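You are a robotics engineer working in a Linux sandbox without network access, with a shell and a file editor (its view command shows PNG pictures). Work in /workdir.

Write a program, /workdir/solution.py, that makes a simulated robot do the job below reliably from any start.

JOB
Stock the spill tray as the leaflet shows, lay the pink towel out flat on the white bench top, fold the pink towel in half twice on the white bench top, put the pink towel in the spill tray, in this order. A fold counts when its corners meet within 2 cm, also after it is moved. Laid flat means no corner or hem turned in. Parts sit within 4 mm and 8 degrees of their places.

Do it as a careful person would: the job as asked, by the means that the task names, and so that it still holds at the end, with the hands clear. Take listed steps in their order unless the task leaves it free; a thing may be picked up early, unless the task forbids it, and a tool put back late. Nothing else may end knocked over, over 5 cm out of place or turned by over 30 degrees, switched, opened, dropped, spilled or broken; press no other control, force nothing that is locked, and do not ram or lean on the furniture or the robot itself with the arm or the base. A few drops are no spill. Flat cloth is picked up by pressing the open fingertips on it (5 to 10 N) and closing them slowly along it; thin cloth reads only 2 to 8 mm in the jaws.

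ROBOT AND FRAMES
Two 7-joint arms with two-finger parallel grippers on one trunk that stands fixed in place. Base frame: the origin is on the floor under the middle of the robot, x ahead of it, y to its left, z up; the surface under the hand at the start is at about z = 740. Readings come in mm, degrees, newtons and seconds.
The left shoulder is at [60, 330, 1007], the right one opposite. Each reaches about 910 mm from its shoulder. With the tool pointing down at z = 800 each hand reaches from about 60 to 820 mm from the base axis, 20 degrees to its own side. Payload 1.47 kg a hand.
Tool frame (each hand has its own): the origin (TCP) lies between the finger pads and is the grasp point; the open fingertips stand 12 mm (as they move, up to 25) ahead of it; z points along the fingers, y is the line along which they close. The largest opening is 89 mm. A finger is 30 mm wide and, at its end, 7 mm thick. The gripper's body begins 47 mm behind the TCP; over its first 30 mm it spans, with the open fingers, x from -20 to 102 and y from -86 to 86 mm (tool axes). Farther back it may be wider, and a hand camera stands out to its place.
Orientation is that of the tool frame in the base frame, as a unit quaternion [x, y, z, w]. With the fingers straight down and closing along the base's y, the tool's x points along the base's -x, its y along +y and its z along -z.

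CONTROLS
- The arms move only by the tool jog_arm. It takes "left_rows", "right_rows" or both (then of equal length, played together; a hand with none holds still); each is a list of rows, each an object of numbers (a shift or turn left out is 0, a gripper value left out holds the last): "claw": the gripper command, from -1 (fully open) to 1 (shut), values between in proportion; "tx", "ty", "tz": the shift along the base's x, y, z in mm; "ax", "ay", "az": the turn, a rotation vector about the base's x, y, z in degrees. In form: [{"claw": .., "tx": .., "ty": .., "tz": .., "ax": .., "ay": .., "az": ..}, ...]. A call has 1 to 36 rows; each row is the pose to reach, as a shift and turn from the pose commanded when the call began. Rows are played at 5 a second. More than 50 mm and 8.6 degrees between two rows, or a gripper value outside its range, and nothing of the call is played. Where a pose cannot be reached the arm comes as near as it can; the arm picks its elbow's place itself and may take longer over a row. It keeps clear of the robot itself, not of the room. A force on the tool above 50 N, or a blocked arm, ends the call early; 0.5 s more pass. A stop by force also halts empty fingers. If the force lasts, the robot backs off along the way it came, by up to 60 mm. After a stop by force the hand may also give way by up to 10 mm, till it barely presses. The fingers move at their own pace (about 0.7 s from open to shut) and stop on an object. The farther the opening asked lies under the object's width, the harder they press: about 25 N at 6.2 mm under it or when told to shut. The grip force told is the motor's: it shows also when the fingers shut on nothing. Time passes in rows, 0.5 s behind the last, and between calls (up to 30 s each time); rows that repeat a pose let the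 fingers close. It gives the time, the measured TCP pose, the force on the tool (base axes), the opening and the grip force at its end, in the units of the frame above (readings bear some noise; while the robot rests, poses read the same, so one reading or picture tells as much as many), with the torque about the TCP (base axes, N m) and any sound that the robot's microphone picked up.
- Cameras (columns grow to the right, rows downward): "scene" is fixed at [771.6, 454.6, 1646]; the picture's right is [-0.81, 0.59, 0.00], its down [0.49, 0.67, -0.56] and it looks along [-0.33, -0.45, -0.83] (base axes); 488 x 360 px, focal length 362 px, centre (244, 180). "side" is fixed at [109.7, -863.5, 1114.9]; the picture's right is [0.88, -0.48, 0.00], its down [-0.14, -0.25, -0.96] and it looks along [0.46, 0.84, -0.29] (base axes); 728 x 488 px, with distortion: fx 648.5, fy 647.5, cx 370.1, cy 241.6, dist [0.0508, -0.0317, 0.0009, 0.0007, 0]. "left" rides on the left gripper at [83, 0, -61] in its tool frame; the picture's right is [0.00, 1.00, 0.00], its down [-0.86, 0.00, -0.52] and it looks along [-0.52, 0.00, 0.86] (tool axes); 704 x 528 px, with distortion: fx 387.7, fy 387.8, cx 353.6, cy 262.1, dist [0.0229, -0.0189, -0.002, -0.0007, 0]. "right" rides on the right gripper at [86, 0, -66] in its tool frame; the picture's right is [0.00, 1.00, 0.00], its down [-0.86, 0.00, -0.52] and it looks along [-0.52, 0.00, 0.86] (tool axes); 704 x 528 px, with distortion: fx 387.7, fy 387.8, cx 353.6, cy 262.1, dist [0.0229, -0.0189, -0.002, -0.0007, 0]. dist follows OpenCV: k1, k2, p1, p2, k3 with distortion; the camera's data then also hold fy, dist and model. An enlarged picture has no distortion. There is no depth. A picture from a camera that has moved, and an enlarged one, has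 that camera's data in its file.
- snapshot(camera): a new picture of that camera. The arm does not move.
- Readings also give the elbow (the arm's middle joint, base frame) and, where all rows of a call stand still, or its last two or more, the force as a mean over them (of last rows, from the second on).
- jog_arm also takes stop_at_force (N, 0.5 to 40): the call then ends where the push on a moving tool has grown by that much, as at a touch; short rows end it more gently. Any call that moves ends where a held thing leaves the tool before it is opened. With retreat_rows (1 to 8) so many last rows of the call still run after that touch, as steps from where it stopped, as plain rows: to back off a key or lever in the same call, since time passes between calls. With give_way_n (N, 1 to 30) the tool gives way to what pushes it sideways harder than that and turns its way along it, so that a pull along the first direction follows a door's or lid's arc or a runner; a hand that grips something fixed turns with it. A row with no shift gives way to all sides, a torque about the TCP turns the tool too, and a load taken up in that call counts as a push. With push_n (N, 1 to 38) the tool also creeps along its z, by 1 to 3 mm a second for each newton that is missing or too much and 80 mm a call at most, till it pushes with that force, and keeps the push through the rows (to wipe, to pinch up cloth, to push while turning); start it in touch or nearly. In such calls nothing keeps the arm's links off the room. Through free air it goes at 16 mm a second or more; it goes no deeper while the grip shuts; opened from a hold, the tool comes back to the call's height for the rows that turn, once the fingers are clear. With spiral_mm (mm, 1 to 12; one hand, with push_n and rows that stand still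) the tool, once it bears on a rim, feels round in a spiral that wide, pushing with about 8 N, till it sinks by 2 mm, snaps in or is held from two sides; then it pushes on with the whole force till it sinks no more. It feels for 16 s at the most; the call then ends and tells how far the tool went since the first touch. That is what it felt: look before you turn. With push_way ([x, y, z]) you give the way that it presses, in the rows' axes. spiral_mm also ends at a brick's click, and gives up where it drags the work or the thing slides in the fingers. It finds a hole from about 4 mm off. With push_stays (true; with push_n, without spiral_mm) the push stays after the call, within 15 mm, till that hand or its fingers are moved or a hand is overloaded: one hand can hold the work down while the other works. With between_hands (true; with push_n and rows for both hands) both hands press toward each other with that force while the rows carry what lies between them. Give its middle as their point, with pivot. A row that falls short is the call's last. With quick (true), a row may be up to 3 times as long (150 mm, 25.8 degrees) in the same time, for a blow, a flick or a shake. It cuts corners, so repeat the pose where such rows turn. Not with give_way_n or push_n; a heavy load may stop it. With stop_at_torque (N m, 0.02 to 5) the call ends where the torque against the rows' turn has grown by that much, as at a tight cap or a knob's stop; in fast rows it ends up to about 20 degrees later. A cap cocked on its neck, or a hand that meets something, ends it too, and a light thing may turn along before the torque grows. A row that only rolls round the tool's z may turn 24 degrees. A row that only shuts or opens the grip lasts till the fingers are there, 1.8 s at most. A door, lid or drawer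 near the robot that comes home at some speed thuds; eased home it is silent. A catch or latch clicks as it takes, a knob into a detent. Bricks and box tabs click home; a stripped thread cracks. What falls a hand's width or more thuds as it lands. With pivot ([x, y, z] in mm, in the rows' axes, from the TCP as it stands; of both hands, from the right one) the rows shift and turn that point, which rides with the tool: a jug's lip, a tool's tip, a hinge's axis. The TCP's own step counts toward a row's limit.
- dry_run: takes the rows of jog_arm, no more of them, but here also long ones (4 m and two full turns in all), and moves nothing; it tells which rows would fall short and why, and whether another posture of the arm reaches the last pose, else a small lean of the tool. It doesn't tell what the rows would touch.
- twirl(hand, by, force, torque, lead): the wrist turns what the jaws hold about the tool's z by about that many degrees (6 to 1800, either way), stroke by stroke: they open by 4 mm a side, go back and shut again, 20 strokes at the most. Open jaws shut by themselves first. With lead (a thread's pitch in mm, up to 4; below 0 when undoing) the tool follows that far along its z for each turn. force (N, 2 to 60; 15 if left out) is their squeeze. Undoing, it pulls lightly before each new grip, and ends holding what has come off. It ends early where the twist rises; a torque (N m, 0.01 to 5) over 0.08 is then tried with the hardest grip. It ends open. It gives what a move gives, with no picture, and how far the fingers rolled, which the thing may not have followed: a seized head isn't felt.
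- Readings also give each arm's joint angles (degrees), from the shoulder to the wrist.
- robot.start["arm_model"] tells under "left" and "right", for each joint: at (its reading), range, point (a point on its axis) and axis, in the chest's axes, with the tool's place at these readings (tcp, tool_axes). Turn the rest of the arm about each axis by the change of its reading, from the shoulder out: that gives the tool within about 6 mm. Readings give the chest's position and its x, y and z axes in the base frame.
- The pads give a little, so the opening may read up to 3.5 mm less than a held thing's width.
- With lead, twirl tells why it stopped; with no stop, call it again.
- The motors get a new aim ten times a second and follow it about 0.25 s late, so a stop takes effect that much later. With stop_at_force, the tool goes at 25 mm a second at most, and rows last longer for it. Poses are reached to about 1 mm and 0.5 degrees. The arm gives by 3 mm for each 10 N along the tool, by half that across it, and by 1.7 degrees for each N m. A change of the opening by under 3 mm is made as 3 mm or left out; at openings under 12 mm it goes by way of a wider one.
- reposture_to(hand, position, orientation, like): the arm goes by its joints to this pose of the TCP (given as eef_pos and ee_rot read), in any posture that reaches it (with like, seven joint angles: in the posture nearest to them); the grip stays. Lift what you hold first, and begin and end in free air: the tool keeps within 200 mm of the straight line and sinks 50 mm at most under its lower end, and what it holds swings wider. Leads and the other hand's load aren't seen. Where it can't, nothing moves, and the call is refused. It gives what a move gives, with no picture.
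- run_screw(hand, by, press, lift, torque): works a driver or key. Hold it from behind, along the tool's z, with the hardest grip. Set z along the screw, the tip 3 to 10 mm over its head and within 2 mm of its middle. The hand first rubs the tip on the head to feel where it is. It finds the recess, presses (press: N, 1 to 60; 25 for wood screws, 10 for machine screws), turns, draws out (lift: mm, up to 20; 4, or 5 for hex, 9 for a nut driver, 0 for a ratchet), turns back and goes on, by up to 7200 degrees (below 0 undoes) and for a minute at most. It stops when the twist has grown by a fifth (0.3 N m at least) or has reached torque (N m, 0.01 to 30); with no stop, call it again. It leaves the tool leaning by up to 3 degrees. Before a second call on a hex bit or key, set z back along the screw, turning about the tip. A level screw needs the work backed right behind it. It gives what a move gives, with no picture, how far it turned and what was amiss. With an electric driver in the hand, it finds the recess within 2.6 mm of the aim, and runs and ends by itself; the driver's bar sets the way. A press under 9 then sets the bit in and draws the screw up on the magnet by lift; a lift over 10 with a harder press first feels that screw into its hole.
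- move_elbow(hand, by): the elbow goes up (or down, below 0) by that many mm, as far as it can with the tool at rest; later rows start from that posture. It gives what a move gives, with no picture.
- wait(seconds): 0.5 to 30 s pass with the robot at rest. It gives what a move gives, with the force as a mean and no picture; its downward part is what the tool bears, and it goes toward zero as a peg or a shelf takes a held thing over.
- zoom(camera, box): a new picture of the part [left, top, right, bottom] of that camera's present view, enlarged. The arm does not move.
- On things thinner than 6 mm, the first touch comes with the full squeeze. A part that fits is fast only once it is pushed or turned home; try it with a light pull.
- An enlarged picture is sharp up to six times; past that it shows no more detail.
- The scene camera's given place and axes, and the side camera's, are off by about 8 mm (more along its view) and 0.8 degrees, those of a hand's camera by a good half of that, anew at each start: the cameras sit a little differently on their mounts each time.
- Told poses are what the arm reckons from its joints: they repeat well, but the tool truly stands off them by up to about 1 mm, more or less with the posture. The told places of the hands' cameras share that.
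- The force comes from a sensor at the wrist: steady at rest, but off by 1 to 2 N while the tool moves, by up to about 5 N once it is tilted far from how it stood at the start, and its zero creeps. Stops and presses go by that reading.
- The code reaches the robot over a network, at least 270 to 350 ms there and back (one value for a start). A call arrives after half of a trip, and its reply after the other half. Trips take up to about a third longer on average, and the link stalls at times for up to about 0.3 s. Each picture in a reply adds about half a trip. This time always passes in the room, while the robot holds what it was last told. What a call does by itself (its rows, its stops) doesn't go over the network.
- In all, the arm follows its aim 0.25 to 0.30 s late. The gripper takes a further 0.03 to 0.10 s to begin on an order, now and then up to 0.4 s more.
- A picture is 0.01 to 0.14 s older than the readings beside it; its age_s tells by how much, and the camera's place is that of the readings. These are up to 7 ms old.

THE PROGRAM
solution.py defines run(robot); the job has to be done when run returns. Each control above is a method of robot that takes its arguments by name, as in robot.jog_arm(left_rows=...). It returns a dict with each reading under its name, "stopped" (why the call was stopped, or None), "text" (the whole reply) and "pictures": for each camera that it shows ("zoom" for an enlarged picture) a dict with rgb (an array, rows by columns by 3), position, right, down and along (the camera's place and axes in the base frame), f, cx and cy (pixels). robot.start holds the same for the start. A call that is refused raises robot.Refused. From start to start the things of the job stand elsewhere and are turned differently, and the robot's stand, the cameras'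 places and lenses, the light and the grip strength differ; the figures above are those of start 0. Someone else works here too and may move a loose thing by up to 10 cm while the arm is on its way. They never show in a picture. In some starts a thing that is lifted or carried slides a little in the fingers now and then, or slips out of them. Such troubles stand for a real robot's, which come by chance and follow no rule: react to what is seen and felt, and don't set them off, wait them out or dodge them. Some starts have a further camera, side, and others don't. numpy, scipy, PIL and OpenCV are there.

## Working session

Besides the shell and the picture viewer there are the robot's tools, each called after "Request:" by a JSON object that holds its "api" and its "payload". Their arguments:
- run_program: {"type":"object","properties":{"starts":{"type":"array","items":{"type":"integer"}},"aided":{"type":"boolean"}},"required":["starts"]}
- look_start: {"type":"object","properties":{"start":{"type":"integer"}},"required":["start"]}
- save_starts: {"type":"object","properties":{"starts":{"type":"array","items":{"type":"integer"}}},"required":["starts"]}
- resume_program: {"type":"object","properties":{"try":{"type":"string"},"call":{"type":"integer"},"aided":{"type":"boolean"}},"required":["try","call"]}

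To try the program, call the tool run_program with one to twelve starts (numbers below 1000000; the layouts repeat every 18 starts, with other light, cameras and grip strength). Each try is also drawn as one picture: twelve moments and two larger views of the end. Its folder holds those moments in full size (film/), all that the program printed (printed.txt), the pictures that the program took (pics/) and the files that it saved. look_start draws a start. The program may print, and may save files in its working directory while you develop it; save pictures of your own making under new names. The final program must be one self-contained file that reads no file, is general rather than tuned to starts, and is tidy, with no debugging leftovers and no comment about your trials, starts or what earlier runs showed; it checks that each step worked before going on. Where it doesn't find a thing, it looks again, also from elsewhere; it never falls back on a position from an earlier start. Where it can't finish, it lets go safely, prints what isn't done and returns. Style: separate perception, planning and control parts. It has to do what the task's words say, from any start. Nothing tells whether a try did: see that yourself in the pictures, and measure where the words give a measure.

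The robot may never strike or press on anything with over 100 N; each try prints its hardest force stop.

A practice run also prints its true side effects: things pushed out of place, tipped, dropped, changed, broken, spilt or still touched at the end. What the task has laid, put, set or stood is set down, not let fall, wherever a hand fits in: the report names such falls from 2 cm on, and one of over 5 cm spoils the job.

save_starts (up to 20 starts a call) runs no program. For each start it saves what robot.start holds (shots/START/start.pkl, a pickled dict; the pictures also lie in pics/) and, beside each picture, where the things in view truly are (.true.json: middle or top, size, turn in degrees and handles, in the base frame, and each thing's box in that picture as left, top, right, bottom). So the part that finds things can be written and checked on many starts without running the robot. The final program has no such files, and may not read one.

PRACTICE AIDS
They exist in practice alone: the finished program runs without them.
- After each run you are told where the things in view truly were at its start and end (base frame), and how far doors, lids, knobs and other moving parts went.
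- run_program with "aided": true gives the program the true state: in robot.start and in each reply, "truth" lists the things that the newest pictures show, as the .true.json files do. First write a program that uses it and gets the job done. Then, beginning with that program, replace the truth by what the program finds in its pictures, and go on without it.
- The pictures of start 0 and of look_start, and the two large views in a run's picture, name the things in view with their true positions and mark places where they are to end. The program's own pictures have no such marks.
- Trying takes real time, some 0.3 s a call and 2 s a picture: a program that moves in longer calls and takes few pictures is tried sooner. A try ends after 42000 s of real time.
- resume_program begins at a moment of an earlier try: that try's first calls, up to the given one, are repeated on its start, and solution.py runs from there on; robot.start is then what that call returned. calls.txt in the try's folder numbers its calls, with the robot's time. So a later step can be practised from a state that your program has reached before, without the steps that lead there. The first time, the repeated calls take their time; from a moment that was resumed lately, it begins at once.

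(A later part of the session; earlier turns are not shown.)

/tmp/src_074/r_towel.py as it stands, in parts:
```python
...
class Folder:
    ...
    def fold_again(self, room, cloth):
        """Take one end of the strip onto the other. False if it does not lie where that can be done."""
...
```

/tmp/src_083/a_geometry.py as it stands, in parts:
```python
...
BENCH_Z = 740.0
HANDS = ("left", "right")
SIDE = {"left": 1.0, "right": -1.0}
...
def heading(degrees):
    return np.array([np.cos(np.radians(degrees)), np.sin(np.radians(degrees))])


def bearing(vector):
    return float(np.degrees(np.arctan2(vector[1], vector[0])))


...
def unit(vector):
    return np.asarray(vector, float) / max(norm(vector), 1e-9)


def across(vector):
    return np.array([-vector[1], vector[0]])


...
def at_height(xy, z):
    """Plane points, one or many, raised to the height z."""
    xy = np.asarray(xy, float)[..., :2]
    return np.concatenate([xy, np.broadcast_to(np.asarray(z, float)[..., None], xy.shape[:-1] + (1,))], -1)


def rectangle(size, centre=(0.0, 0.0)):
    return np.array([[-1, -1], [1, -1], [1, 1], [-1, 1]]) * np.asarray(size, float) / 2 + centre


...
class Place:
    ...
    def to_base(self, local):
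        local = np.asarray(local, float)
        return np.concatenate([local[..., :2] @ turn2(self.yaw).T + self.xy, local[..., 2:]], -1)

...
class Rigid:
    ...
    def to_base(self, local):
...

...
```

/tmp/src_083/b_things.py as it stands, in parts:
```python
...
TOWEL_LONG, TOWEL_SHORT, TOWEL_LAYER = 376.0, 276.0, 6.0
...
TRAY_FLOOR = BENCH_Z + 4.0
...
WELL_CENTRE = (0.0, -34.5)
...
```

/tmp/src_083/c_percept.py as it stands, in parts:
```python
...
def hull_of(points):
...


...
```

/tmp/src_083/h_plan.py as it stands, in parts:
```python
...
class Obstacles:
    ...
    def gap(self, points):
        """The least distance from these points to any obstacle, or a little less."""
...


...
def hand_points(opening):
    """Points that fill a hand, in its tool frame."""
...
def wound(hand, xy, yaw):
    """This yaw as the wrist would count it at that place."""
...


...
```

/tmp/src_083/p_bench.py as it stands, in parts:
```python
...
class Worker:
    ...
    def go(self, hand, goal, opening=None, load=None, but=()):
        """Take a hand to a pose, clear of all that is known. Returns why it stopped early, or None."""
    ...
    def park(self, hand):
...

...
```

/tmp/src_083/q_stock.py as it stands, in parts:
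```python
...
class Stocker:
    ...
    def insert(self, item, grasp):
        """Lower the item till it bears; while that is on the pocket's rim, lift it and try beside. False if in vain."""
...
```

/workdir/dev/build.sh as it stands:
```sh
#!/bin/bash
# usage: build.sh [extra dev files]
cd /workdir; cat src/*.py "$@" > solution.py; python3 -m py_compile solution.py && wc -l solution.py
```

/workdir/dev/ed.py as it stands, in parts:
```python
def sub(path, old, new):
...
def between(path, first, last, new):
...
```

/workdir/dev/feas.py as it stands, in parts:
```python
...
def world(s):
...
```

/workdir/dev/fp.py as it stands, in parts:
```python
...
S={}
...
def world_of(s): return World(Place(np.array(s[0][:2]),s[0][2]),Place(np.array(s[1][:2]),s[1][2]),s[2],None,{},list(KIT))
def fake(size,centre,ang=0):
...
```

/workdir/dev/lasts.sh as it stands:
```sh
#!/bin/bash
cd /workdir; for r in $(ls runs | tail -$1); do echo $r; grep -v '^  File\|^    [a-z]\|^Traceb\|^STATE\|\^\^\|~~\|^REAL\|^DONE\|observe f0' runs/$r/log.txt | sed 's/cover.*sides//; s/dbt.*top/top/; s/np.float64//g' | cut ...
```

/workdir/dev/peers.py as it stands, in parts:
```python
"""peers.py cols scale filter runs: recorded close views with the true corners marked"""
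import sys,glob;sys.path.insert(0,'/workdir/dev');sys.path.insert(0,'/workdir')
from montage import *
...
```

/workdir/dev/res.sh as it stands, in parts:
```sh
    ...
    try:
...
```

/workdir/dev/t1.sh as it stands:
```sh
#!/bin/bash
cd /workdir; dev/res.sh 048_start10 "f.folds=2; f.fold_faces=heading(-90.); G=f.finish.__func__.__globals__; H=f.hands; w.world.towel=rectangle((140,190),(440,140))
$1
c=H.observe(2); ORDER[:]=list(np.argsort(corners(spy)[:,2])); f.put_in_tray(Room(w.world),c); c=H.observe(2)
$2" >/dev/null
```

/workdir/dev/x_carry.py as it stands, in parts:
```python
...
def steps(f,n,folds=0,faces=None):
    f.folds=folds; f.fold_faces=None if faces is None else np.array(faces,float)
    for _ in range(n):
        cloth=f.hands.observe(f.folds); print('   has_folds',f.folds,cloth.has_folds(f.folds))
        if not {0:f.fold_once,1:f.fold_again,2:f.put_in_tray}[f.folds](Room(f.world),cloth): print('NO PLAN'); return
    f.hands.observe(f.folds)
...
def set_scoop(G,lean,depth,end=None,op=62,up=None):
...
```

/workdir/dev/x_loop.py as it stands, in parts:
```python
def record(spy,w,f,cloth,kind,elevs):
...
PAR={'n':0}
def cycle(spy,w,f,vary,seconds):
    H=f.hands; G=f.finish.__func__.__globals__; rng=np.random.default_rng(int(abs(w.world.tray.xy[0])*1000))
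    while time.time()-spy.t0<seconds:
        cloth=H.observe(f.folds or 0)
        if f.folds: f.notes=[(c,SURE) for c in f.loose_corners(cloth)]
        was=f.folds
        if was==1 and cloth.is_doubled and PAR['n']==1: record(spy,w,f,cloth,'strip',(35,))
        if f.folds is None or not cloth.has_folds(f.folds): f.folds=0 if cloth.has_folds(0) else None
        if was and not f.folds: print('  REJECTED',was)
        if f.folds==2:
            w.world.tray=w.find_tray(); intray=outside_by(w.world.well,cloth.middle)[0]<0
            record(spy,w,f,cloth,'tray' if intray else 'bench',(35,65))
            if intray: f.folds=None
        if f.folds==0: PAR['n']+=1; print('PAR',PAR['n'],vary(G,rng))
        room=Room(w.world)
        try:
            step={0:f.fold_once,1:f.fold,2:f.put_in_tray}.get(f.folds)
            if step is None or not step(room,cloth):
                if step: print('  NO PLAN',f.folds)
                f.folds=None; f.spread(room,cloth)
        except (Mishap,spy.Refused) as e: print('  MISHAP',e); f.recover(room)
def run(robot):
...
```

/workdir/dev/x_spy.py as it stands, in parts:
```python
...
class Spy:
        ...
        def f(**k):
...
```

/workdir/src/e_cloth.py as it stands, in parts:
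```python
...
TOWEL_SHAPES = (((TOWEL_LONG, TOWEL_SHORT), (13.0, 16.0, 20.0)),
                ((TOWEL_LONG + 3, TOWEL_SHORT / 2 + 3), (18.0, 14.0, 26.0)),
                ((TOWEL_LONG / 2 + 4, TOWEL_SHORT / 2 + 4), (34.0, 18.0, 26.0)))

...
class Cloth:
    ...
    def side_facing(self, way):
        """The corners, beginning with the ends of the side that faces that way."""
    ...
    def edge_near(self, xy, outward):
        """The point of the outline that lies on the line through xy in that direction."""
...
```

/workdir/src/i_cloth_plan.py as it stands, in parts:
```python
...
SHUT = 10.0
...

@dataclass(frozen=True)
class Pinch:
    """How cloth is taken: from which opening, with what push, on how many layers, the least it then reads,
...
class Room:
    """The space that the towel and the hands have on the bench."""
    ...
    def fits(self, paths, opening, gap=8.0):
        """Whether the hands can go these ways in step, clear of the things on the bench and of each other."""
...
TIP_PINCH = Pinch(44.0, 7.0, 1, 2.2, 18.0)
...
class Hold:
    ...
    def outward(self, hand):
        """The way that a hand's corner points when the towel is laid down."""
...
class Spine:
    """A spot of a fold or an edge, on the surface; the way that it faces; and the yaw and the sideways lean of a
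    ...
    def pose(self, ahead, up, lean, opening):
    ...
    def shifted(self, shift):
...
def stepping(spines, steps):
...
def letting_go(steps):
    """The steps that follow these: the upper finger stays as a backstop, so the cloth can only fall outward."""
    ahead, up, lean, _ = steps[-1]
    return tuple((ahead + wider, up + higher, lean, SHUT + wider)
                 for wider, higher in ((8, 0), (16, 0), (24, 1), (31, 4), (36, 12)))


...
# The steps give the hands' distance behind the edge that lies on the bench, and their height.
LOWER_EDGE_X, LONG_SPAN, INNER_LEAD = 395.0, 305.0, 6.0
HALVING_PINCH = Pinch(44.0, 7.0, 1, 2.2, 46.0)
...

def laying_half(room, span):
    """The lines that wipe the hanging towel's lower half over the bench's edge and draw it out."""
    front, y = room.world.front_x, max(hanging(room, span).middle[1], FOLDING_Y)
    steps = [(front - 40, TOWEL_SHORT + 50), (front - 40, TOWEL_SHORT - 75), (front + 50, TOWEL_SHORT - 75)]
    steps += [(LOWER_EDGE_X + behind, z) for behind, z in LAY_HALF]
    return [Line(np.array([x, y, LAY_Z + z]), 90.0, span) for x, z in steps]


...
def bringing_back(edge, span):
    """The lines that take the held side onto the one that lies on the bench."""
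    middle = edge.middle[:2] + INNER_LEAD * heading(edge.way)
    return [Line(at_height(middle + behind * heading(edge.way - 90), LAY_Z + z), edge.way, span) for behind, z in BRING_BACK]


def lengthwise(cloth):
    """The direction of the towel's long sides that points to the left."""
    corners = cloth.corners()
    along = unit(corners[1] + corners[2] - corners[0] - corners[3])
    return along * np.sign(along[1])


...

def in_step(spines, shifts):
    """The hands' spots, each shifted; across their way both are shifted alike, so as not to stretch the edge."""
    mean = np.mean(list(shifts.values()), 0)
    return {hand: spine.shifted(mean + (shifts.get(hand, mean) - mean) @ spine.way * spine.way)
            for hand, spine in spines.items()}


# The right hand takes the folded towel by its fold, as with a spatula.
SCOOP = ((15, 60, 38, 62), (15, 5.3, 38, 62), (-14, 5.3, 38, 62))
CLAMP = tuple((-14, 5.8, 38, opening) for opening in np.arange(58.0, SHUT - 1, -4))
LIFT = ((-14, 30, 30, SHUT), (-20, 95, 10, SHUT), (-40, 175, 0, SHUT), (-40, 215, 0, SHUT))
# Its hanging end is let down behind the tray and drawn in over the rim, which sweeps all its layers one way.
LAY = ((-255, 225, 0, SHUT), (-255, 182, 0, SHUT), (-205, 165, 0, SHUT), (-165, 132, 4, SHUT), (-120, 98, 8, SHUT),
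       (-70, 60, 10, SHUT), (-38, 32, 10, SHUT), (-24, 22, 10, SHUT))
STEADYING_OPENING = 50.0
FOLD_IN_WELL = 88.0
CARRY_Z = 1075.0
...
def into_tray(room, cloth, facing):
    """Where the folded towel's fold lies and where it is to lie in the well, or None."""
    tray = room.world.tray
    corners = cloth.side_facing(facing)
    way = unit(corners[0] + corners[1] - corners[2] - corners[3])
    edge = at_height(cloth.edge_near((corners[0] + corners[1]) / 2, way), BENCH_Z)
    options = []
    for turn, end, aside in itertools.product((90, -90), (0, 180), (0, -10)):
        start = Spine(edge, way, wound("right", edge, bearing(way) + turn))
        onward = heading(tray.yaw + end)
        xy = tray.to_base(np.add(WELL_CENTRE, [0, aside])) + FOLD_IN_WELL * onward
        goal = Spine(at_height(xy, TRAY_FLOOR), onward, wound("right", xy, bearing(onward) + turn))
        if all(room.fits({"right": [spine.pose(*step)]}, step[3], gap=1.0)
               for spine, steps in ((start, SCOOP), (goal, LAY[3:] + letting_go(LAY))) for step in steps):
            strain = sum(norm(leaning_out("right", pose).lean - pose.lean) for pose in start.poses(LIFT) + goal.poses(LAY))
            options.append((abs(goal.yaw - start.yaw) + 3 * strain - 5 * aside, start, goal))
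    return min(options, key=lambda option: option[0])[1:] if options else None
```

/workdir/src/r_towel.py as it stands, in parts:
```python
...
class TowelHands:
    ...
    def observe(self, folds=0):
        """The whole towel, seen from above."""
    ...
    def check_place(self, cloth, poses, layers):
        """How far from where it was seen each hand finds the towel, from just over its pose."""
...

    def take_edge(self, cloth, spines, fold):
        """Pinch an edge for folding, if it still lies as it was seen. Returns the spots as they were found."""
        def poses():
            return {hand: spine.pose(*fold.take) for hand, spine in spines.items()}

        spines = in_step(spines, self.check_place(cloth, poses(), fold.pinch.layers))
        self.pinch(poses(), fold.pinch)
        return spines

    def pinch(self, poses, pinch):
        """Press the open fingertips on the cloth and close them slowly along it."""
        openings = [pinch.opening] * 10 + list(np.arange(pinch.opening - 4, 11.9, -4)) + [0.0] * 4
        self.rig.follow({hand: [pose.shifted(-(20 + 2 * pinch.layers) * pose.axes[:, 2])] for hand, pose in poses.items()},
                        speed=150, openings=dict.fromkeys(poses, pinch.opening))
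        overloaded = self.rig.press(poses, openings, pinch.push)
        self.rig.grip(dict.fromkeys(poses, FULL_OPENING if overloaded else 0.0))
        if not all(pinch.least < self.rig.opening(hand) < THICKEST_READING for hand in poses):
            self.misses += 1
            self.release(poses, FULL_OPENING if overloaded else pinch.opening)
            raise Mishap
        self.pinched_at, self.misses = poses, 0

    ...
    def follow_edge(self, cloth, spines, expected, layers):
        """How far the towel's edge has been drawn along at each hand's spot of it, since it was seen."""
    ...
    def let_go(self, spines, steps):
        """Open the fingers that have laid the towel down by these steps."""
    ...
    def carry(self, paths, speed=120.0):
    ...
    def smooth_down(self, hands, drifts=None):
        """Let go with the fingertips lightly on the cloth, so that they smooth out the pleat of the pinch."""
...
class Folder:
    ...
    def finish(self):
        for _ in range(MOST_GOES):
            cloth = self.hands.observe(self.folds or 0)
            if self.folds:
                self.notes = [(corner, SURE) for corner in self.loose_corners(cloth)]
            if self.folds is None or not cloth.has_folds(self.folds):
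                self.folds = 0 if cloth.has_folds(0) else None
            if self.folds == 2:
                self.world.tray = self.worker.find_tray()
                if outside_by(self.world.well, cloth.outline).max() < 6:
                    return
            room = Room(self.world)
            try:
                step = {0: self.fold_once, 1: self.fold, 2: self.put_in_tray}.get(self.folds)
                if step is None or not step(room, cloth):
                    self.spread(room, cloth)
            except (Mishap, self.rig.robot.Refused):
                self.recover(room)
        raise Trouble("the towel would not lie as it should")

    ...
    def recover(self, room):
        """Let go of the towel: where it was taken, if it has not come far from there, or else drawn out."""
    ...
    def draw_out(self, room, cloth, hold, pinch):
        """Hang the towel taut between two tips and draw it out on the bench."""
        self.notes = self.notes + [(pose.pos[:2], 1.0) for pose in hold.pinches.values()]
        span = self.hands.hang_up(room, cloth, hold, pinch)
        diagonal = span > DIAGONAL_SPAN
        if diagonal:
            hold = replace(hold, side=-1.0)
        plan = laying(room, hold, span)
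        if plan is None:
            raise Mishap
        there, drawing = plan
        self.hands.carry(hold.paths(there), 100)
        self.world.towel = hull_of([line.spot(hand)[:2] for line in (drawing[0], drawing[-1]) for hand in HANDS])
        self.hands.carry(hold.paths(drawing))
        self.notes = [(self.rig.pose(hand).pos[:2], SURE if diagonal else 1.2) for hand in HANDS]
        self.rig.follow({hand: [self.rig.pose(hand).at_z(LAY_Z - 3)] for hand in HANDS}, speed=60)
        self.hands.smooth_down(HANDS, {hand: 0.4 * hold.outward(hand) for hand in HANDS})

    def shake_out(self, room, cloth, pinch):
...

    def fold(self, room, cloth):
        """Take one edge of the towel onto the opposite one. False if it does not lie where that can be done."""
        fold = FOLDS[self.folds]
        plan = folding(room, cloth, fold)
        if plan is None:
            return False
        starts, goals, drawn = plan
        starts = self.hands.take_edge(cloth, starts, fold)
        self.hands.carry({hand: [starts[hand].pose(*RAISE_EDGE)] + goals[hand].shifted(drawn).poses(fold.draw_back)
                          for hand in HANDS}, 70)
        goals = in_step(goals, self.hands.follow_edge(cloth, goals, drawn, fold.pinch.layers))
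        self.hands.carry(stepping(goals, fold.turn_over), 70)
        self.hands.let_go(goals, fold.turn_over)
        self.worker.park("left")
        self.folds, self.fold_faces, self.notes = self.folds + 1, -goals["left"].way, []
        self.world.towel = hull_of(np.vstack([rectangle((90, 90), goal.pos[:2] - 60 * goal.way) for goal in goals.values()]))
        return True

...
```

```bash
cd /workdir && cp -r src /tmp/src_097 && cat > /tmp/e.py <<'EOF'
import sys; sys.path.insert(0,'/workdir/dev')
from ed import *
P='src/i_cloth_plan.py'
between(P,'''@dataclass(frozen=True)
class Fold:''','def in_step(','''# The second fold: both hands take the strip's right end, draw the strip back till they both reach its left end,
# and turn the one over onto the other. They take it so far from its loose side, and lean apart to give the wrists room.
LANES, SPLAY = {"left": 114.0, "right": 30.0}, 12.0
END_PINCH = Pinch(56.0, 8.0, 2, 3.5)
TAKE_END, RAISE_END = (5, 5, 12, END_PINCH.opening), (-16, 40, 8, SHUT)
DRAW_BACK = ((-203, 110, -10, SHUT), (-238, 150, -10, SHUT), (-133, 168, 0, SHUT))
TURN_OVER = ((-100, 135, 4, SHUT), (-64, 100, 10, SHUT), (-40, 55, 10, SHUT), (-27, 27, 12, SHUT), (-20, 14, 12, SHUT))
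# So much cloth is gathered in the jaws, and unfolds as it is let go.
GATHERED = {"left": 38.0, "right": 35.0}


def foldings(room, cloth):
    """Ways to fold the strip: each hand's spot at the end that is taken and at the other, and how far that is drawn."""
    first, last = sorted(cloth.side_facing(heading(180))[:2], key=lambda corner: corner[1])
    way = unit(last - first)
    starts, goals = {}, {}
    for hand, lane in LANES.items():
        start, goal = (cloth.edge_near(corner - lane * across(way), end * way) for corner, end in ((first, -1), (last, 1)))
        inward = SIDE[hand] * across(way)
        starts[hand] = Spine(at_height(start, BENCH_Z), -way, wound(hand, start, bearing(inward)), SPLAY * inward)
        goals[hand] = replace(starts[hand], pos=at_height(goal - GATHERED[hand] * way, BENCH_Z + 2 * TOWEL_LAYER), way=way)
    for meeting in (288, 258, 228, 198) if way[1] > 0.95 else ():
        drawn = way * min(meeting - last[1], 0)
        if all(room.fits({hand: starts[hand].poses((TAKE_END, RAISE_END)) + goals[hand].shifted(drawn).poses(
                DRAW_BACK + TURN_OVER + letting_go(TURN_OVER))}, END_PINCH.opening) for hand in HANDS):
            yield starts, goals, drawn


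''')
between(P,'def lengthwise(','# The second fold','')
P='src/r_towel.py'
between(P,'    def take_edge(','    def pinch(','''    def take_end(self, cloth, spines):
        """Pinch the strip's end, if it still lies as it was seen. Returns the spots as they were found."""
        def poses():
            return {hand: spine.pose(*TAKE_END) for hand, spine in spines.items()}

        spines = in_step(spines, self.check_place(cloth, poses(), END_PINCH.layers))
        self.pinch(poses(), END_PINCH)
        return spines

''')
between(P,'    def fold(self','        self.world.towel = hull_of(np.vstack([rectangle((90','''    def fold_again(self, room, cloth):
        """Take one end of the strip onto the other. False if it does not lie where that can be done."""
        plan = next(foldings(room, cloth), None)
        if plan is None:
            return False
        starts, goals, drawn = plan
        starts = self.hands.take_end(cloth, starts)
        self.hands.carry({hand: [starts[hand].pose(*RAISE_END)] + goals[hand].shifted(drawn).poses(DRAW_BACK)
                          for hand in HANDS}, 70)
        goals = in_step(goals, self.hands.follow_edge(cloth, goals, drawn, END_PINCH.layers))
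        self.hands.carry(stepping(goals, TURN_OVER), 70)
        self.hands.let_go(goals, TURN_OVER)
        self.worker.park("left")
        self.folds, self.fold_faces, self.notes = 2, -goals["left"].way, []
''')
sub(P,'1: self.fold, 2','1: self.fold_again, 2')
sub('dev/x_loop.py','1:f.fold,','1:f.fold_again,')
EOF
python /tmp/e.py; cat > dev/t2.sh <<'EOF'
#!/bin/bash
cd /workdir; dev/res.sh 048_start10 "f.folds=1; f.fold_faces=heading(0.); G=f.finish.__func__.__globals__; H=f.hands; w.world.towel=rectangle((140,370),(450,215))
$1
c=H.observe(1); f.fold_again(Room(w.world),c); c=H.observe(2)
$2" >/dev/null
EOF
chmod +x dev/t2.sh; dev/t2.sh "set_scoop(G,52,14,op=66)" "snap(rig,at_height(c.middle,750)); f.put_in_tray(Room(w.world),c); c=H.observe(2)"
```

```text
(no output)
```

Request:
{"api": "resume_program", "payload": {"try": "094_start10", "call": 362, "aided": true}}

```text
start 10: the program ran to its end; ended at 956 s after 46 calls; force stops 0; side effects: none; picture: runs/098_start10/film.png
truly, at the start (base frame, mm): spill tray middle [552.0, -402.0, 756.0], turned 26.0 degrees; disinfectant bottle middle [763.0, 202.0, 796.0], turned -31.0 degrees; absorbent shaker middle [660.0, 171.0, 785.0], turned 12.0 degrees; glove pack middle [433.0, 369.0, 782.0], turned -27.0 degrees; waste bag roll middle [824.0, 286.0, 787.0], turned -118.0 degrees; wipe pack middle [688.0, 39.0, 777.0], turned -21.0 degrees; pink towel middle [449.0, -66.0, 760.0], its own corners [[476.0, -41.0, 743.0], [507.0, -177.0, 743.0], [361.0, -170.0, 743.0], [433.0, -14.0, 794.0]], 32% lying open; white bench top top [678.0, -130.0, 740.0], turned -90.0 degrees; spill tray top [566.0, -433.0, 744.0], turned 26.0 degrees
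truly, at the end (base frame, mm): spill tray middle [552.0, -402.0, 756.0], turned 26.0 degrees; disinfectant bottle middle [423.0, -354.0, 800.0], turned -64.0 degrees; absorbent shaker middle [472.0, -332.0, 789.0], turned -24.0 degrees; glove pack middle [517.0, -309.0, 786.0], turned -154.0 degrees; waste bag roll middle [554.0, -291.0, 791.0], turned -152.0 degrees; wipe pack middle [596.0, -272.0, 781.0], turned -65.0 degrees; pink towel middle [572.0, -426.0, 756.0], its own corners [[627.0, -319.0, 747.0], [610.0, -331.0, 768.0], [627.0, -334.0, 760.0], [634.0, -324.0, 753.0]], 27% lying open; white bench top top [678.0, -130.0, 740.0], turned -90.0 degrees; spill tray top [566.0, -433.0, 744.0], turned 26.0 degrees; leaflet middle [870.0, -298.0, 873.0], turned -95.0 degrees
```

```bash
cd /workdir && dev/lasts.sh 1
```

```text
098_start10
  [2 t825] observe f1  [371 139 376 137] mis [8 5 5] top 756  REL [[5, 8], [0, 2]]
  [10] take {'left': '1@115', 'right': '2@26'} {'l': 9.6, 'r': 8.8}
  [13 t854] follow_edge ({'l': [11.0, -97.0], 'r': [8.0, -95.0]}, '[[26,29,0],[28,29,6],[-134,16,191],[-132,16,168]]')
  [14] before release [[25,29,0],[27,30,6],[-25,24,45],[-29,24,21]] [3. 0. 1.]
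  [16] after release [[25,30,0],[27,31,6],[27,26,16],[14,30,25]]
  [23 t881] observe f2  [186 140 174 133] mis [18  5  4] top 772  REL [[2, 1], [2, -4], [-10, 0]] z[0, 6, 16, 25] max 13
  [24] unscooped [[-182,-72,0],[-184,-73,6],[-184,-68,16],[-171,-72,25]]
  [34] scoop {'r': (11.6, (4.4))}
  [36] scooped [[-177,-71,0],[-178,-71,6],[-178,-67,17],[-164,-69,23]]
  [38] hanging [[29,-71,-178],[10,-73,-176],[-12,-66,-159],[-33,-76,-137]] lean [-0. -0.]
  [39] before release [[-192,-76,4],[-197,-68,10],[-186,-62,17],[-172,-72,25]] [1. 1. 0.]
  [41] after release [[-192,-76,4],[-197,-68,10],[-186,-62,17],[-172,-72,25]]
  [45 t954] observe f2  [188 117 187 130] mis [25 13 11] top 783  REL [[4, -8], [-6, -14], [-21, -3]] z[0, 6, 13, 21] max 25 well -12 [10. 11.]
```

```bash
cd /workdir && cat >> dev/x_carry.py <<'EOF'
def set_lay(G,lean):
    d=(10-lean)*0.25
    G['LAY']=((-255,225,0,SHUT),(-255,182,0,SHUT),(-205,165,min(lean,0),SHUT),(-165,132,lean,SHUT),(-120,98,lean,SHUT),(-70,60,lean,SHUT),(-38-d,32+d/2,lean,SHUT),(-24-d,22+d/2,lean,SHUT))
    lg=G.setdefault('LG0',G['letting_go'])
    def letting(steps):
        a,u,l,_=steps[-1]
        if l>=10: return lg(steps)
        return tuple((a+w+m*d,u+h,l+m*(10-l)*0.8,SHUT+w) for w,h,m in((8,0,0),(16,0,0),(24,1,0),(31,4,.25),(36,8,.5),(36,10,.75),(36,12,1)))
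    G['letting_go']=letting
EOF
sed -i 's/(440,140))/(440,190))/' dev/t1.sh; dev/t1.sh "set_scoop(G,52,14,op=66); set_lay(G,-20)"
```

```text
(no output)
```

Request:
{"api": "resume_program", "payload": {"try": "098_start10", "call": 385, "aided": true}}

```text
start 10: the program ran to its end; ended at 955 s after 23 calls; force stops 0; side effects: none; picture: runs/099_start10/film.png
truly, at the start (base frame, mm): spill tray middle [552.0, -402.0, 756.0], turned 26.0 degrees; disinfectant bottle middle [763.0, 202.0, 796.0], turned -31.0 degrees; absorbent shaker middle [660.0, 171.0, 785.0], turned 12.0 degrees; glove pack middle [433.0, 369.0, 782.0], turned -27.0 degrees; waste bag roll middle [824.0, 286.0, 787.0], turned -118.0 degrees; wipe pack middle [688.0, 39.0, 777.0], turned -21.0 degrees; pink towel middle [449.0, -66.0, 760.0], its own corners [[476.0, -41.0, 743.0], [507.0, -177.0, 743.0], [361.0, -170.0, 743.0], [433.0, -14.0, 794.0]], 32% lying open; white bench top top [678.0, -130.0, 740.0], turned -90.0 degrees; spill tray top [566.0, -433.0, 744.0], turned 26.0 degrees
truly, at the end (base frame, mm): spill tray middle [552.0, -402.0, 756.0], turned 26.0 degrees; disinfectant bottle middle [423.0, -354.0, 800.0], turned -64.0 degrees; absorbent shaker middle [472.0, -332.0, 789.0], turned -24.0 degrees; glove pack middle [518.0, -309.0, 786.0], turned -154.0 degrees; waste bag roll middle [554.0, -291.0, 791.0], turned -152.0 degrees; wipe pack middle [596.0, -272.0, 781.0], turned -65.0 degrees; pink towel middle [553.0, -437.0, 756.0], its own corners [[502.0, -544.0, 747.0], [509.0, -528.0, 769.0], [493.0, -525.0, 760.0], [493.0, -541.0, 753.0]], 27% lying open; white bench top top [678.0, -130.0, 740.0], turned -90.0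 degrees; spill tray top [566.0, -433.0, 744.0], turned 26.0 degrees; leaflet middle [870.0, -298.0, 873.0], turned -95.0 degrees
```

```bash
cd /workdir && dev/lasts.sh 1 | tail -7; dev/t1.sh "set_scoop(G,52,10,4,op=66)"
```

```text
  [2] unscooped [[-183,-73,0],[-184,-74,6],[-187,-68,15],[-172,-73,25]]
  [12] scoop {'r': (11.6, (3.4))}
  [14] scooped [[-176,-70,0],[-178,-71,6],[-179,-64,16],[-165,-68,23]]
  [16] hanging [[16,-71,-179],[-3,-66,-179],[-12,-51,-166],[-34,-55,-146]] lean [-0.  0.]
  [17] before release [[-194,-73,4],[-199,-66,10],[-193,-52,17],[-181,-61,26]] [-1. -0.  1.]
  [19] after release [[-194,-73,4],[-200,-67,10],[-193,-52,17],[-180,-62,26]]
  [23 t954] observe f2  [190 131 156 151] mis [36 17  3] top 783  REL [[7, -7], [0, -21], [-13, -11]] z[0, 6, 13, 22] max 21 well -7 [-19.   5.]
```

Request:
{"api": "resume_program", "payload": {"try": "098_start10", "call": 385, "aided": true}}

```text
start 10: the program ran to its end; ended at 953 s after 23 calls; force stops 0; side effects: none; picture: runs/100_start10/film.png
truly, at the start (base frame, mm): spill tray middle [552.0, -402.0, 756.0], turned 26.0 degrees; disinfectant bottle middle [763.0, 202.0, 796.0], turned -31.0 degrees; absorbent shaker middle [660.0, 171.0, 785.0], turned 12.0 degrees; glove pack middle [433.0, 369.0, 782.0], turned -27.0 degrees; waste bag roll middle [824.0, 286.0, 787.0], turned -118.0 degrees; wipe pack middle [688.0, 39.0, 777.0], turned -21.0 degrees; pink towel middle [449.0, -66.0, 760.0], its own corners [[476.0, -41.0, 743.0], [507.0, -177.0, 743.0], [361.0, -170.0, 743.0], [433.0, -14.0, 794.0]], 32% lying open; white bench top top [678.0, -130.0, 740.0], turned -90.0 degrees; spill tray top [566.0, -433.0, 744.0], turned 26.0 degrees
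truly, at the end (base frame, mm): spill tray middle [552.0, -402.0, 756.0], turned 26.0 degrees; disinfectant bottle middle [423.0, -354.0, 800.0], turned -64.0 degrees; absorbent shaker middle [472.0, -332.0, 789.0], turned -24.0 degrees; glove pack middle [517.0, -309.0, 786.0], turned -154.0 degrees; waste bag roll middle [554.0, -291.0, 791.0], turned -152.0 degrees; wipe pack middle [596.0, -272.0, 781.0], turned -65.0 degrees; pink towel middle [577.0, -426.0, 757.0], its own corners [[632.0, -324.0, 747.0], [620.0, -329.0, 769.0], [638.0, -334.0, 760.0], [636.0, -329.0, 753.0]], 26% lying open; white bench top top [678.0, -130.0, 740.0], turned -90.0 degrees; spill tray top [566.0, -433.0, 744.0], turned 26.0 degrees; leaflet middle [870.0, -298.0, 873.0], turned -95.0 degrees
```

```bash
cd /workdir && dev/lasts.sh 1 | tail -7
```

```text
  [2] unscooped [[-183,-73,0],[-184,-74,6],[-187,-68,15],[-172,-73,25]]
  [12] scoop {'r': (10.4, (3.8))}
  [14] scooped [[-173,-75,0],[-173,-75,6],[-175,-68,17],[-161,-71,22]]
  [16] hanging [[12,-68,-182],[-8,-62,-179],[-21,-54,-171],[-46,-58,-148]] lean [-0.  0.]
  [17] before release [[-195,-69,4],[-196,-63,10],[-196,-57,17],[-181,-69,26]] [1. 1. 0.]
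  [19] after release [[-195,-69,4],[-196,-63,10],[-196,-57,17],[-182,-70,26]]
  [23 t952] observe f2  [176 136 172 127] mis [20 11 17] top 783  REL [[1, -6], [1, -12], [-13, 1]] z[0, 6, 13, 22] max 18 well -14 [11.  9.]
```

```bash
cd /workdir && sed -n 114,185p src/h_plan.py; grep -n "WELL\|^TRAY\|TOWEL_\|CAMERA_IN" src/b_things.py src/h_plan.py | head -20
```

```text
def wound(hand, xy, yaw):
    """This yaw as the wrist would count it at that place."""
    return middle_yaw(hand, xy) + wrap(yaw - middle_yaw(hand, xy))


def can_take(hand, pose):
    return in_reach(hand, pose) and abs(pose.yaw - middle_yaw(hand, pose.pos)) < 152.0


def route(hand, start, goal, world, opening, load=None, but=()):
    """Waypoints from one pose to another: up, across at the lowest clear height, and down.

    A load is kept high enough to slide in the fingers, over the bench, and round tall things if that is not far.
    """
    relief = Relief(world.solids(but))
    shares = np.linspace(0, 1, 41)
    turned = [start.toward(goal, share).axes for share in shares]
    offsets = np.array([hand_points(opening) @ axes.T for axes in turned])
    if load is not None:
        offsets = np.hstack([offsets, [load @ axes.T - ROOM_TO_SLIDE * UP for axes in turned]])
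    way = (goal.pos - start.pos)[:2]
    best = (np.inf, None)
    for aside in (0,) if load is None else (0, 50, -50, 100, -100, 160, -160, 220, -220):
        via = start.toward(goal, 0.5).shifted(aside * across(unit(way)))
        track = np.array([np.interp(shares, [0, 0.5, 1], [start.pos[k], via.pos[k], goal.pos[k]]) for k in (0, 1)]).T
        z = relief.lift(offsets + at_height(track, 0.0)[:, None])
        cost = 5 * z + np.hypot(norm(way), 2 * aside)
        if cost < best[0] and (aside == 0 or in_reach(hand, via.at_z(z)) and via.pos[0] > world.front_x + 50):
            best = (cost, [pose.at_z(max(z, pose.pos[2])) for pose in (start, via, goal)])
    return [drawn_in(hand, pose) for pose in best[1]] + [goal]


def drawn_in(hand, pose):
    """The pose, moved level toward the shoulder until the arm reaches it."""
    way = unit((SHOULDER[hand] - pose.pos)[:2])
    for shift in np.arange(0.0, 400.0, 5.0):
        if in_reach(hand, pose.shifted(shift * way)):
            return pose.shifted(shift * way)
    return pose


def viewing(hand, point, height, yaw, aside=0.0, slant=17.0):
    """A pose whose camera is that high over the point and has it in the clear part of its picture."""
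    forward = heading(yaw)
    eye = np.asarray(point)[:2] - height * np.tan(np.radians(slant)) * forward + aside * across(forward)
    pos = at_height(eye + CAMERA_IN_TOOL[0] * forward, point[2] + height + CAMERA_IN_TOOL[2])
    return drawn_in(hand, Pose(pos, wound(hand, pos, yaw)))


def aiming(hand, pos, point, twist=0.0, slant=17.0):
    """A pose at pos that leans toward a far point, to have it in the clear part of its picture."""
    way = np.asarray(point) - pos
    lean = max(np.degrees(np.arctan2(norm(way[:2]) + 60.0, 60.0 - way[2])) - slant, 0.0)
    return drawn_in(hand, Pose(np.array(pos, float), wound(hand, pos, bearing(way) + twist), lean * unit(way[:2])))


# ======================================================================================
# Planning: moving the items
# ======================================================================================

LOOK_BACK = 115.0
LEANS = (0, 10, -10, 18, -18, 26, -26, 34, 42)


@dataclass(frozen=True)
class Grasp:
    """A hand's pose on an item; held is the item's pose in the tool frame."""
    hand: str
    pose: Pose
    width: float
src/b_things.py:57:TOWEL_LONG, TOWEL_SHORT, TOWEL_LAYER = 376.0, 276.0, 6.0
src/b_things.py:59:TRAY_SIZE = (250.0, 270.0)
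src/b_things.py:60:TRAY_TOP = BENCH_Z + 32.0
src/b_things.py:61:TRAY_FLOOR = BENCH_Z + 4.0
src/b_things.py:64:WELL_CENTRE = (0.0, -34.5)
src/b_things.py:65:WELL_SIZE = (240.0, 191.0)
src/b_things.py:122:    rack = depth / 2 - WELL_CENTRE[1] - WELL_SIZE[1] / 2
src/h_plan.py:9:CAMERA_IN_TOOL = np.array([85.0, 0.0, -63.0])
src/h_plan.py:26:        return self.tray.to_base(rectangle(WELL_SIZE, WELL_CENTRE))
src/h_plan.py:161:    pos = at_height(eye + CAMERA_IN_TOOL[0] * forward, point[2] + height + CAMERA_IN_TOOL[2])
```

```bash
cd /workdir && ls runs/094_start10; grep -n "f.folds=0" -A4 runs/094_start10/solution.py 2>/dev/null | cut -c1-400
```

```text
calls.txt
data.pkl
film
film.png
log.txt
pics
printed.txt
solution.py
2893:    f.folds=0
2894-    for step in (f.fold_once,f.fold_again): step(Room(f.world),f.hands.observe(f.folds))
2895-STATE=[[550.7, -401.3, 25.6], [872.0, -298.0, -94.0], 320.0, [[-0.03, 0.05, 0.72, 4.08, -1.68, 1.58], [0.05, -0.0, 0.27, -3.92, -1.69, -9.37]], [[1.019, 1.005, 0.978], [1.002, 0.998, 1.0]]]
2896-def run(robot):
2897-    import sys; sys.stdout=open('log.txt','w',buffering=1)
--
2905:        f.folds=0; G=f.finish.__func__.__globals__; H=f.hands
2906-        G['HALVING_PINCH']=Pinch(52.,7.,1,2.2,50.); p0=rig.press; rig.press=lambda h,o,p,d=None: p0(h,o,p,{k:v*[0,1] for k,v in d.items()}) if d else p0(h,o,p)
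2907-        f.fold_once(Room(w.world),H.observe(0)); c=H.observe(1)
2908-        
2909-        print('DONE',spy.n,tinfo(spy))
```

```bash
cd /workdir && cat > /tmp/e.py <<'EOF'
import sys; sys.path.insert(0,'/workdir/dev')
from ed import *
P='src/i_cloth_plan.py'
between(P,'LOWER_EDGE_X, LONG_SPAN','def laying_half','''LOWER_EDGE_X, LONG_SPAN = 395.0, 300.0
HALVING_PINCH = Pinch(52.0, 7.0, 1, 2.2, 50.0)
LAY_HALF = ((160, 78), (150, 88))
BRING_BACK = ((146, 90), (125, 96), (96, 84), (70, 60), (50, 36), (36, 18), (29, 3))
SMOOTHING = (0.0, 0.4)
# The upper layer will lie inside the second fold, where it gains in length and falls back from the loose side.
INNER_LEAD, INNER_TURN = 8.0, -0.8


''')
sub(P,'''edge.way, span) for behind, z in BRING_BACK]''','''edge.way + INNER_TURN, span)
            for behind, z in BRING_BACK]''')
between(P,'SCOOP = (','LIFT = ','''SCOOP = ((15, 60, 52, 66), (15, 6.6, 52, 66), (-10, 6.6, 52, 66))
CLAMP = tuple((np.interp(opening, [SHUT, 38], [-4, -10]), 7.1, 52, opening) for opening in np.arange(62.0, SHUT - 1, -4))
''')
sub(P,'LIFT = ((-14, 30, 30, SHUT)','LIFT = ((-10, 30, 34, SHUT)')
sub(P,'FOLD_IN_WELL = 88.0','FOLD_IN_WELL = 102.0')
sub(P,'itertools.product((90, -90), (0, 180), (0, -10)):','itertools.product((90, -90), (0, 180), (0, -10)):')
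sub('src/r_towel.py','''        self.hands.smooth_down(HANDS, {hand: 0.4 * hold.outward(hand) for hand in HANDS})
        self.folds,''','''        self.hands.smooth_down(HANDS, {hand: SMOOTHING * hold.outward(hand) for hand in HANDS})
        self.folds,''')
sub('src/e_cloth.py','((TOWEL_LONG + 3, TOWEL_SHORT / 2 + 3), (18.0, 14.0, 26.0))','((TOWEL_LONG, TOWEL_SHORT / 2), (20.0, 18.0, 26.0))')
sub('src/e_cloth.py','((TOWEL_LONG / 2 + 4, TOWEL_SHORT / 2 + 4), (34.0, 18.0, 26.0))','((TOWEL_LONG / 2 - 6, TOWEL_SHORT / 2), (30.0, 20.0, 26.0))')
P='dev/x_loop.py'
sub(P,"        if was==1 and cloth.is_doubled and PAR['n']==1: record(spy,w,f,cloth,'strip',(35,))\n","        if was==1 and cloth.is_doubled and PAR['n']==1: record(spy,w,f,cloth,'strip',(76,))\n")
sub(P,"(35,65))","(84,70,40) if intray else (76,40))")
sub(P,"        if f.folds==0: PAR","        if f.folds==0 and H.misses==0: PAR")
sub(P,"print('  MISHAP',e); f.recover(room)","print('  MISHAP',e,traceback.extract_tb(e.__traceback__)[-1].name); f.recover(room)\n        except (KeyError,IndexError,ValueError): traceback.print_exc(file=__import__('sys').stdout); f.recover(room)")
EOF
python /tmp/e.py; cat > dev/x_var.py <<'EOF'
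SECONDS=6500
BASE={k:globals()[k] for k in('LONG_SPAN','HALVING_PINCH','LAY_HALF','BRING_BACK','SMOOTHING')}
def vary(G,rng):
    p=rng.choice(['A','B']); s=int(rng.integers(2))
    G.update(BASE if p=='B' else dict(LONG_SPAN=339.,HALVING_PINCH=TIP_PINCH,LAY_HALF=((170,90),(145,104)),BRING_BACK=((142,104),(120,110),(86,92),(54,64),(31,38),(16,18),(10,3)),SMOOTHING=(.4,.4)))
    set_scoop(G,52,*((10,4),(14,7))[s],op=66)
    return dict(p=str(p),s=s)
EOF
cat dev/x_carry.py | head -20; dev/build.sh dev/x_spy.py dev/x_towel.py dev/x_carry.py dev/x_var.py dev/x_loop.py; cat dev/fp2.py | head -40
```

```text
def watch(spy,w,f,on=True):
    rig=w.rig; H=f.hands; G=f.finish.__func__.__globals__
    trace(spy,H,'follow_end',lambda r,*a:(r,corners(spy).round().tolist()))
    l0=H.let_go
    def let_go(sp,*a):
        p=np.mean([s.pos for s in sp.values()],0)-at_height(50*list(sp.values())[0].way,-30)
        if on and f.folds: rig.look('right'); print('   held',corners(spy).round().tolist(),[s.pos.round().tolist() for s in sp.values()])
        l0(sp,*a)
        if on and f.folds: snap(rig,p,130)
    H.let_go=let_go
    c0=H.carry
    def carry(*a):
        try: c0(*a)
        except Mishap: print([l for l in rig.reading['text'].splitlines() if 'reach' in l or 'joint ang' in l or 'ft_force' in l]); raise
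    H.carry=carry
def steps(f,n,folds=0,faces=None):
    f.folds=folds; f.fold_faces=None if faces is None else np.array(faces,float)
    for _ in range(n):
        cloth=f.hands.observe(f.folds); print('   has_folds',f.folds,cloth.has_folds(f.folds))
        if not {0:f.fold_once,1:f.fold_again,2:f.put_in_tray}[f.folds](Room(f.world),cloth): print('NO PLAN'); return
2923 solution.py
src=open('/workdir/dev/fp.py').read(); exec(src[:src.index("if __name__")])
for k in sorted(S):
    room=Room(world_of(S[k])); fx=room.world.front_x; out=[]
    for span,size in ((333,(276,376)),(238,(376,276))):
      for side in (1,-1):
        h=Hold({},None,side,{'left':(45 if side>0 else 135)-90,'right':(-45 if side>0 else -135)-90})
        pl=laying(room,h,span)
        if not pl: out.append('nolay'); continue
        m=pl[1][-1].middle; c=(m[0]+side*(17-size[0]/2),m[1]); ok=''
        for ang in (-3,0,3):
            cl=fake(size,c,ang); object.__setattr__(cl,'doubt_at',lambda k:0.)
            p=hold_for_halving(room,cl); ok+='-' if p is None else 'LNRF'[int(round(p[0].line.way/90))]
        out.append('%d,%d:%s'%(*c,ok))
    print('%2d'%k,int(fx),*out)
```

```bash
cd /workdir && cat > /tmp/e.py <<'EOF'
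import sys; sys.path.insert(0,'/workdir/dev')
from ed import *
P='src/i_cloth_plan.py'
sub(P,'itertools.product((90, -90), (0, 180), (0, -10)):','itertools.product((90, -90), (0, 180), (12, 0, -10)):')
sub(P,'xy = tray.to_base(np.add(WELL_CENTRE, [0, aside])) + FOLD_IN_WELL * onward','xy = tray.to_base(WELL_CENTRE) + FOLD_IN_WELL * onward + aside * across(onward)')
EOF
python /tmp/e.py; head -12 dev/fp.py | cut -c1-200; cat > dev/fp3.py <<'EOF'
src=open('/workdir/dev/fp.py').read(); exec(src[:src.index("if __name__")])
for k in sorted(S):
    room=Room(world_of(S[k])); out=[]
    for ang in (-12,-6,0,6,12):
        cl=fake((137,376),(437-ang*.7,215-ang*2),ang); res=''
        for st,go,dr in foldings(room,cl):
            way=go['left'].way; end=np.array([437-ang*.7,215-ang*2])+188*way+dr
            pk=fake((137,183),end-91*way,ang); p=into_tray(room,pk,-way)
            res+='-' if p is None else '%+d'%round((p[1].pos[:2]-room.world.tray.to_base(WELL_CENTRE))@across(p[1].way))
            if p: res+='@%d'%end[1]; break
        out.append(res or 'none')
    print('%2d'%k,*out)
EOF
dev/build.sh >/dev/null; time python dev/fp3.py
```

```text
"""fold plans on synthetic towels in every layout"""
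exec(open('/workdir/dev/common.py').read())
import re
S={}
for f in glob.glob('/workdir/runs/07[03]_*/log.txt')+glob.glob('/workdir/runs/048_*/log.txt'):
    m=re.search(r'^STATE (.*)',open(f).read(),re.M)
    if m: S[int(f.split('start')[1].split('/')[0])%18]=eval(m[1])
def world_of(s): return World(Place(np.array(s[0][:2]),s[0][2]),Place(np.array(s[1][:2]),s[1][2]),s[2],None,{},list(KIT))
def fake(size,centre,ang=0):
    c=rectangle(size); pts=np.vstack([np.linspace(a,b,int(norm(b-a)/2),endpoint=False) for a,b in zip(c,np.roll(c,-1,0))])
    return Cloth(pts@turn2(ang).T+centre,np.ones(len(pts),bool),None)
if __name__=='__main__':
 0 --- ---- ---- ---- ----
 1 --- ---- ---- ---- ----
 2 --- ---- ---- ---- ----
 3 --- ---- ---- ---- ----
 4 --- ---- ---- ---- ----
 5 --- ---- ---- ---- ----
 6 --- ---- ---- ---- ----
 7 --- ---- ---- ---- ----
 8 --- ---- ---- ---- ----
 9 --- ---- ---- ---- ----
10 --- ---- ---- ---- ----
11 --- ---- ---- ---- ----
12 --- ---- ---- ---- ----
13 --- ---- ---- ---- ----
14 --- ---- ---- ---- ----
15 --- ---- ---- ---- ----
16 --- ---- ---- ---- ----
17 --- ---- ---- ---- ----
real	0m33.548s
user	0m33.621s
sys	0m0.064s
```

```bash
cd /workdir && cat > /tmp/q.py <<'EOF'
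src=open('/workdir/dev/fp.py').read(); exec(src[:src.index("if __name__")])
room=Room(world_of(S[10])); tray=room.world.tray
for F in (88,92,96,100,104):
    on=heading(tray.yaw); xy=tray.to_base(WELL_CENTRE)+F*on
    for turn in (90,-90):
        g=Spine(at_height(xy,TRAY_FLOOR),on,wound('right',xy,bearing(on)+turn))
        print(F,turn,[round(room.obstacles.gap([g.pose(*s).to_base(hand_points(s[3]))])) for s in LAY[5:]+letting_go(LAY)])
EOF
python /tmp/q.py; grep -n "class Obstacles" -A22 src/h_plan.py
```

```text
88 90 [68, 49, 37, 32, 24, 19, 12, 9]
88 -90 [32, 13, 13, 13, 13, 14, 12, 9]
92 90 [68, 47, 36, 28, 21, 15, 10, 5]
92 -90 [32, 13, 13, 13, 14, 15, 10, 5]
96 90 [71, 46, 32, 24, 19, 11, 6, 4]
96 -90 [32, 13, 13, 14, 15, 11, 6, 4]
100 90 [73, 42, 28, 21, 15, 7, 2, 4]
100 -90 [32, 13, 14, 15, 15, 7, 2, 4]
104 90 [70, 38, 24, 19, 11, 5, -2, 4]
104 -90 [32, 13, 14, 15, 11, 5, -2, 4]
57:class Obstacles:
58-    def __init__(self, solids):
59-        self.faces = [np.unique(ConvexHull(solid).equations.round(4), axis=0) for solid in solids]
60-
61-    def gap(self, points):
62-        """The least distance from these points to any obstacle, or a little less."""
63-        points = np.reshape(points, (-1, 3))
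64-        return min((float((points @ f[:, :3].T + f[:, 3]).max(1).min()) for f in self.faces), default=np.inf)
65-
66-
67-class Relief:
68-    """How high a point has to be, over each spot of the bench, to keep a margin from all that stands there."""
69-
70-    def __init__(self, solids, margin=18.0):
71-        self.grid = LevelMap((-200, -1100), (1300, 1100), margin / 3)
72-        self.tops = np.full(self.grid.points.shape[:2], BENCH_Z + margin)
73-        disc = cv2.getStructuringElement(cv2.MORPH_ELLIPSE, (7, 7))
74-        for solid in solids:
75-            near = cv2.dilate(self.grid.fill(hull_of(solid[:, :2])).astype(np.uint8), disc) > 0
76-            faces = ConvexHull(solid).equations
77-            faces = faces[faces[:, 2] > 0.1]
78-            tops = ((margin - faces[:, 3] - self.grid.points[near] @ faces[:, :2].T) / faces[:, 2]).min(1)
79-            self.tops[near] = np.maximum(self.tops[near], tops)
```

```bash
cd /workdir && sed -i 's/FOLD_IN_WELL = 102.0/FOLD_IN_WELL = 100.0/; s/((8, 0), (16, 0), (24, 1), (31, 4), (36, 12))/((8, 0), (16, 0), (24, 3), (31, 8), (36, 16))/' src/i_cloth_plan.py; dev/build.sh >/dev/null; time python dev/fp3.py
```

```text
 0 +12@247 +12@281 +12@288 +12@295 +12@303
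 1 +12@247 +12@281 +12@288 +12@295 +12@303
 2 +12@247 +12@281 +12@288 +12@295 +12@303
 3 +12@247 +12@281 +12@288 +12@295 +12@303
 4 +12@247 +12@281 +12@288 +12@295 +12@303
 5 +12@247 +12@281 +12@288 +12@295 +12@303
 6 +12@247 +12@281 +12@288 +12@295 +12@303
 7 +12@247 +12@281 +12@288 +12@295 +12@303
 8 +12@247 +12@281 +12@288 +12@295 +12@303
 9 +12@247 +12@281 +12@288 +12@295 +12@303
10 +12@247 +12@281 +12@288 +12@295 +12@303
11 +12@247 +12@281 +12@288 +12@295 +12@303
12 +12@247 +12@281 +12@288 +12@295 +12@303
13 +12@247 +12@281 +12@288 +12@295 +12@303
14 +12@247 +12@281 +12@288 +12@295 +12@303
15 +12@247 +12@281 +12@288 +12@295 +12@303
16 +12@247 +12@281 +12@288 +12@295 +12@303
17 +12@247 +12@281 +12@288 +12@295 +12@303
real	0m11.536s
user	0m11.660s
sys	0m0.064s
```

```bash
cd /workdir && dev/build.sh dev/x_spy.py dev/x_towel.py dev/x_carry.py dev/x_var.py dev/x_loop.py
```

```text
2923 solution.py
```

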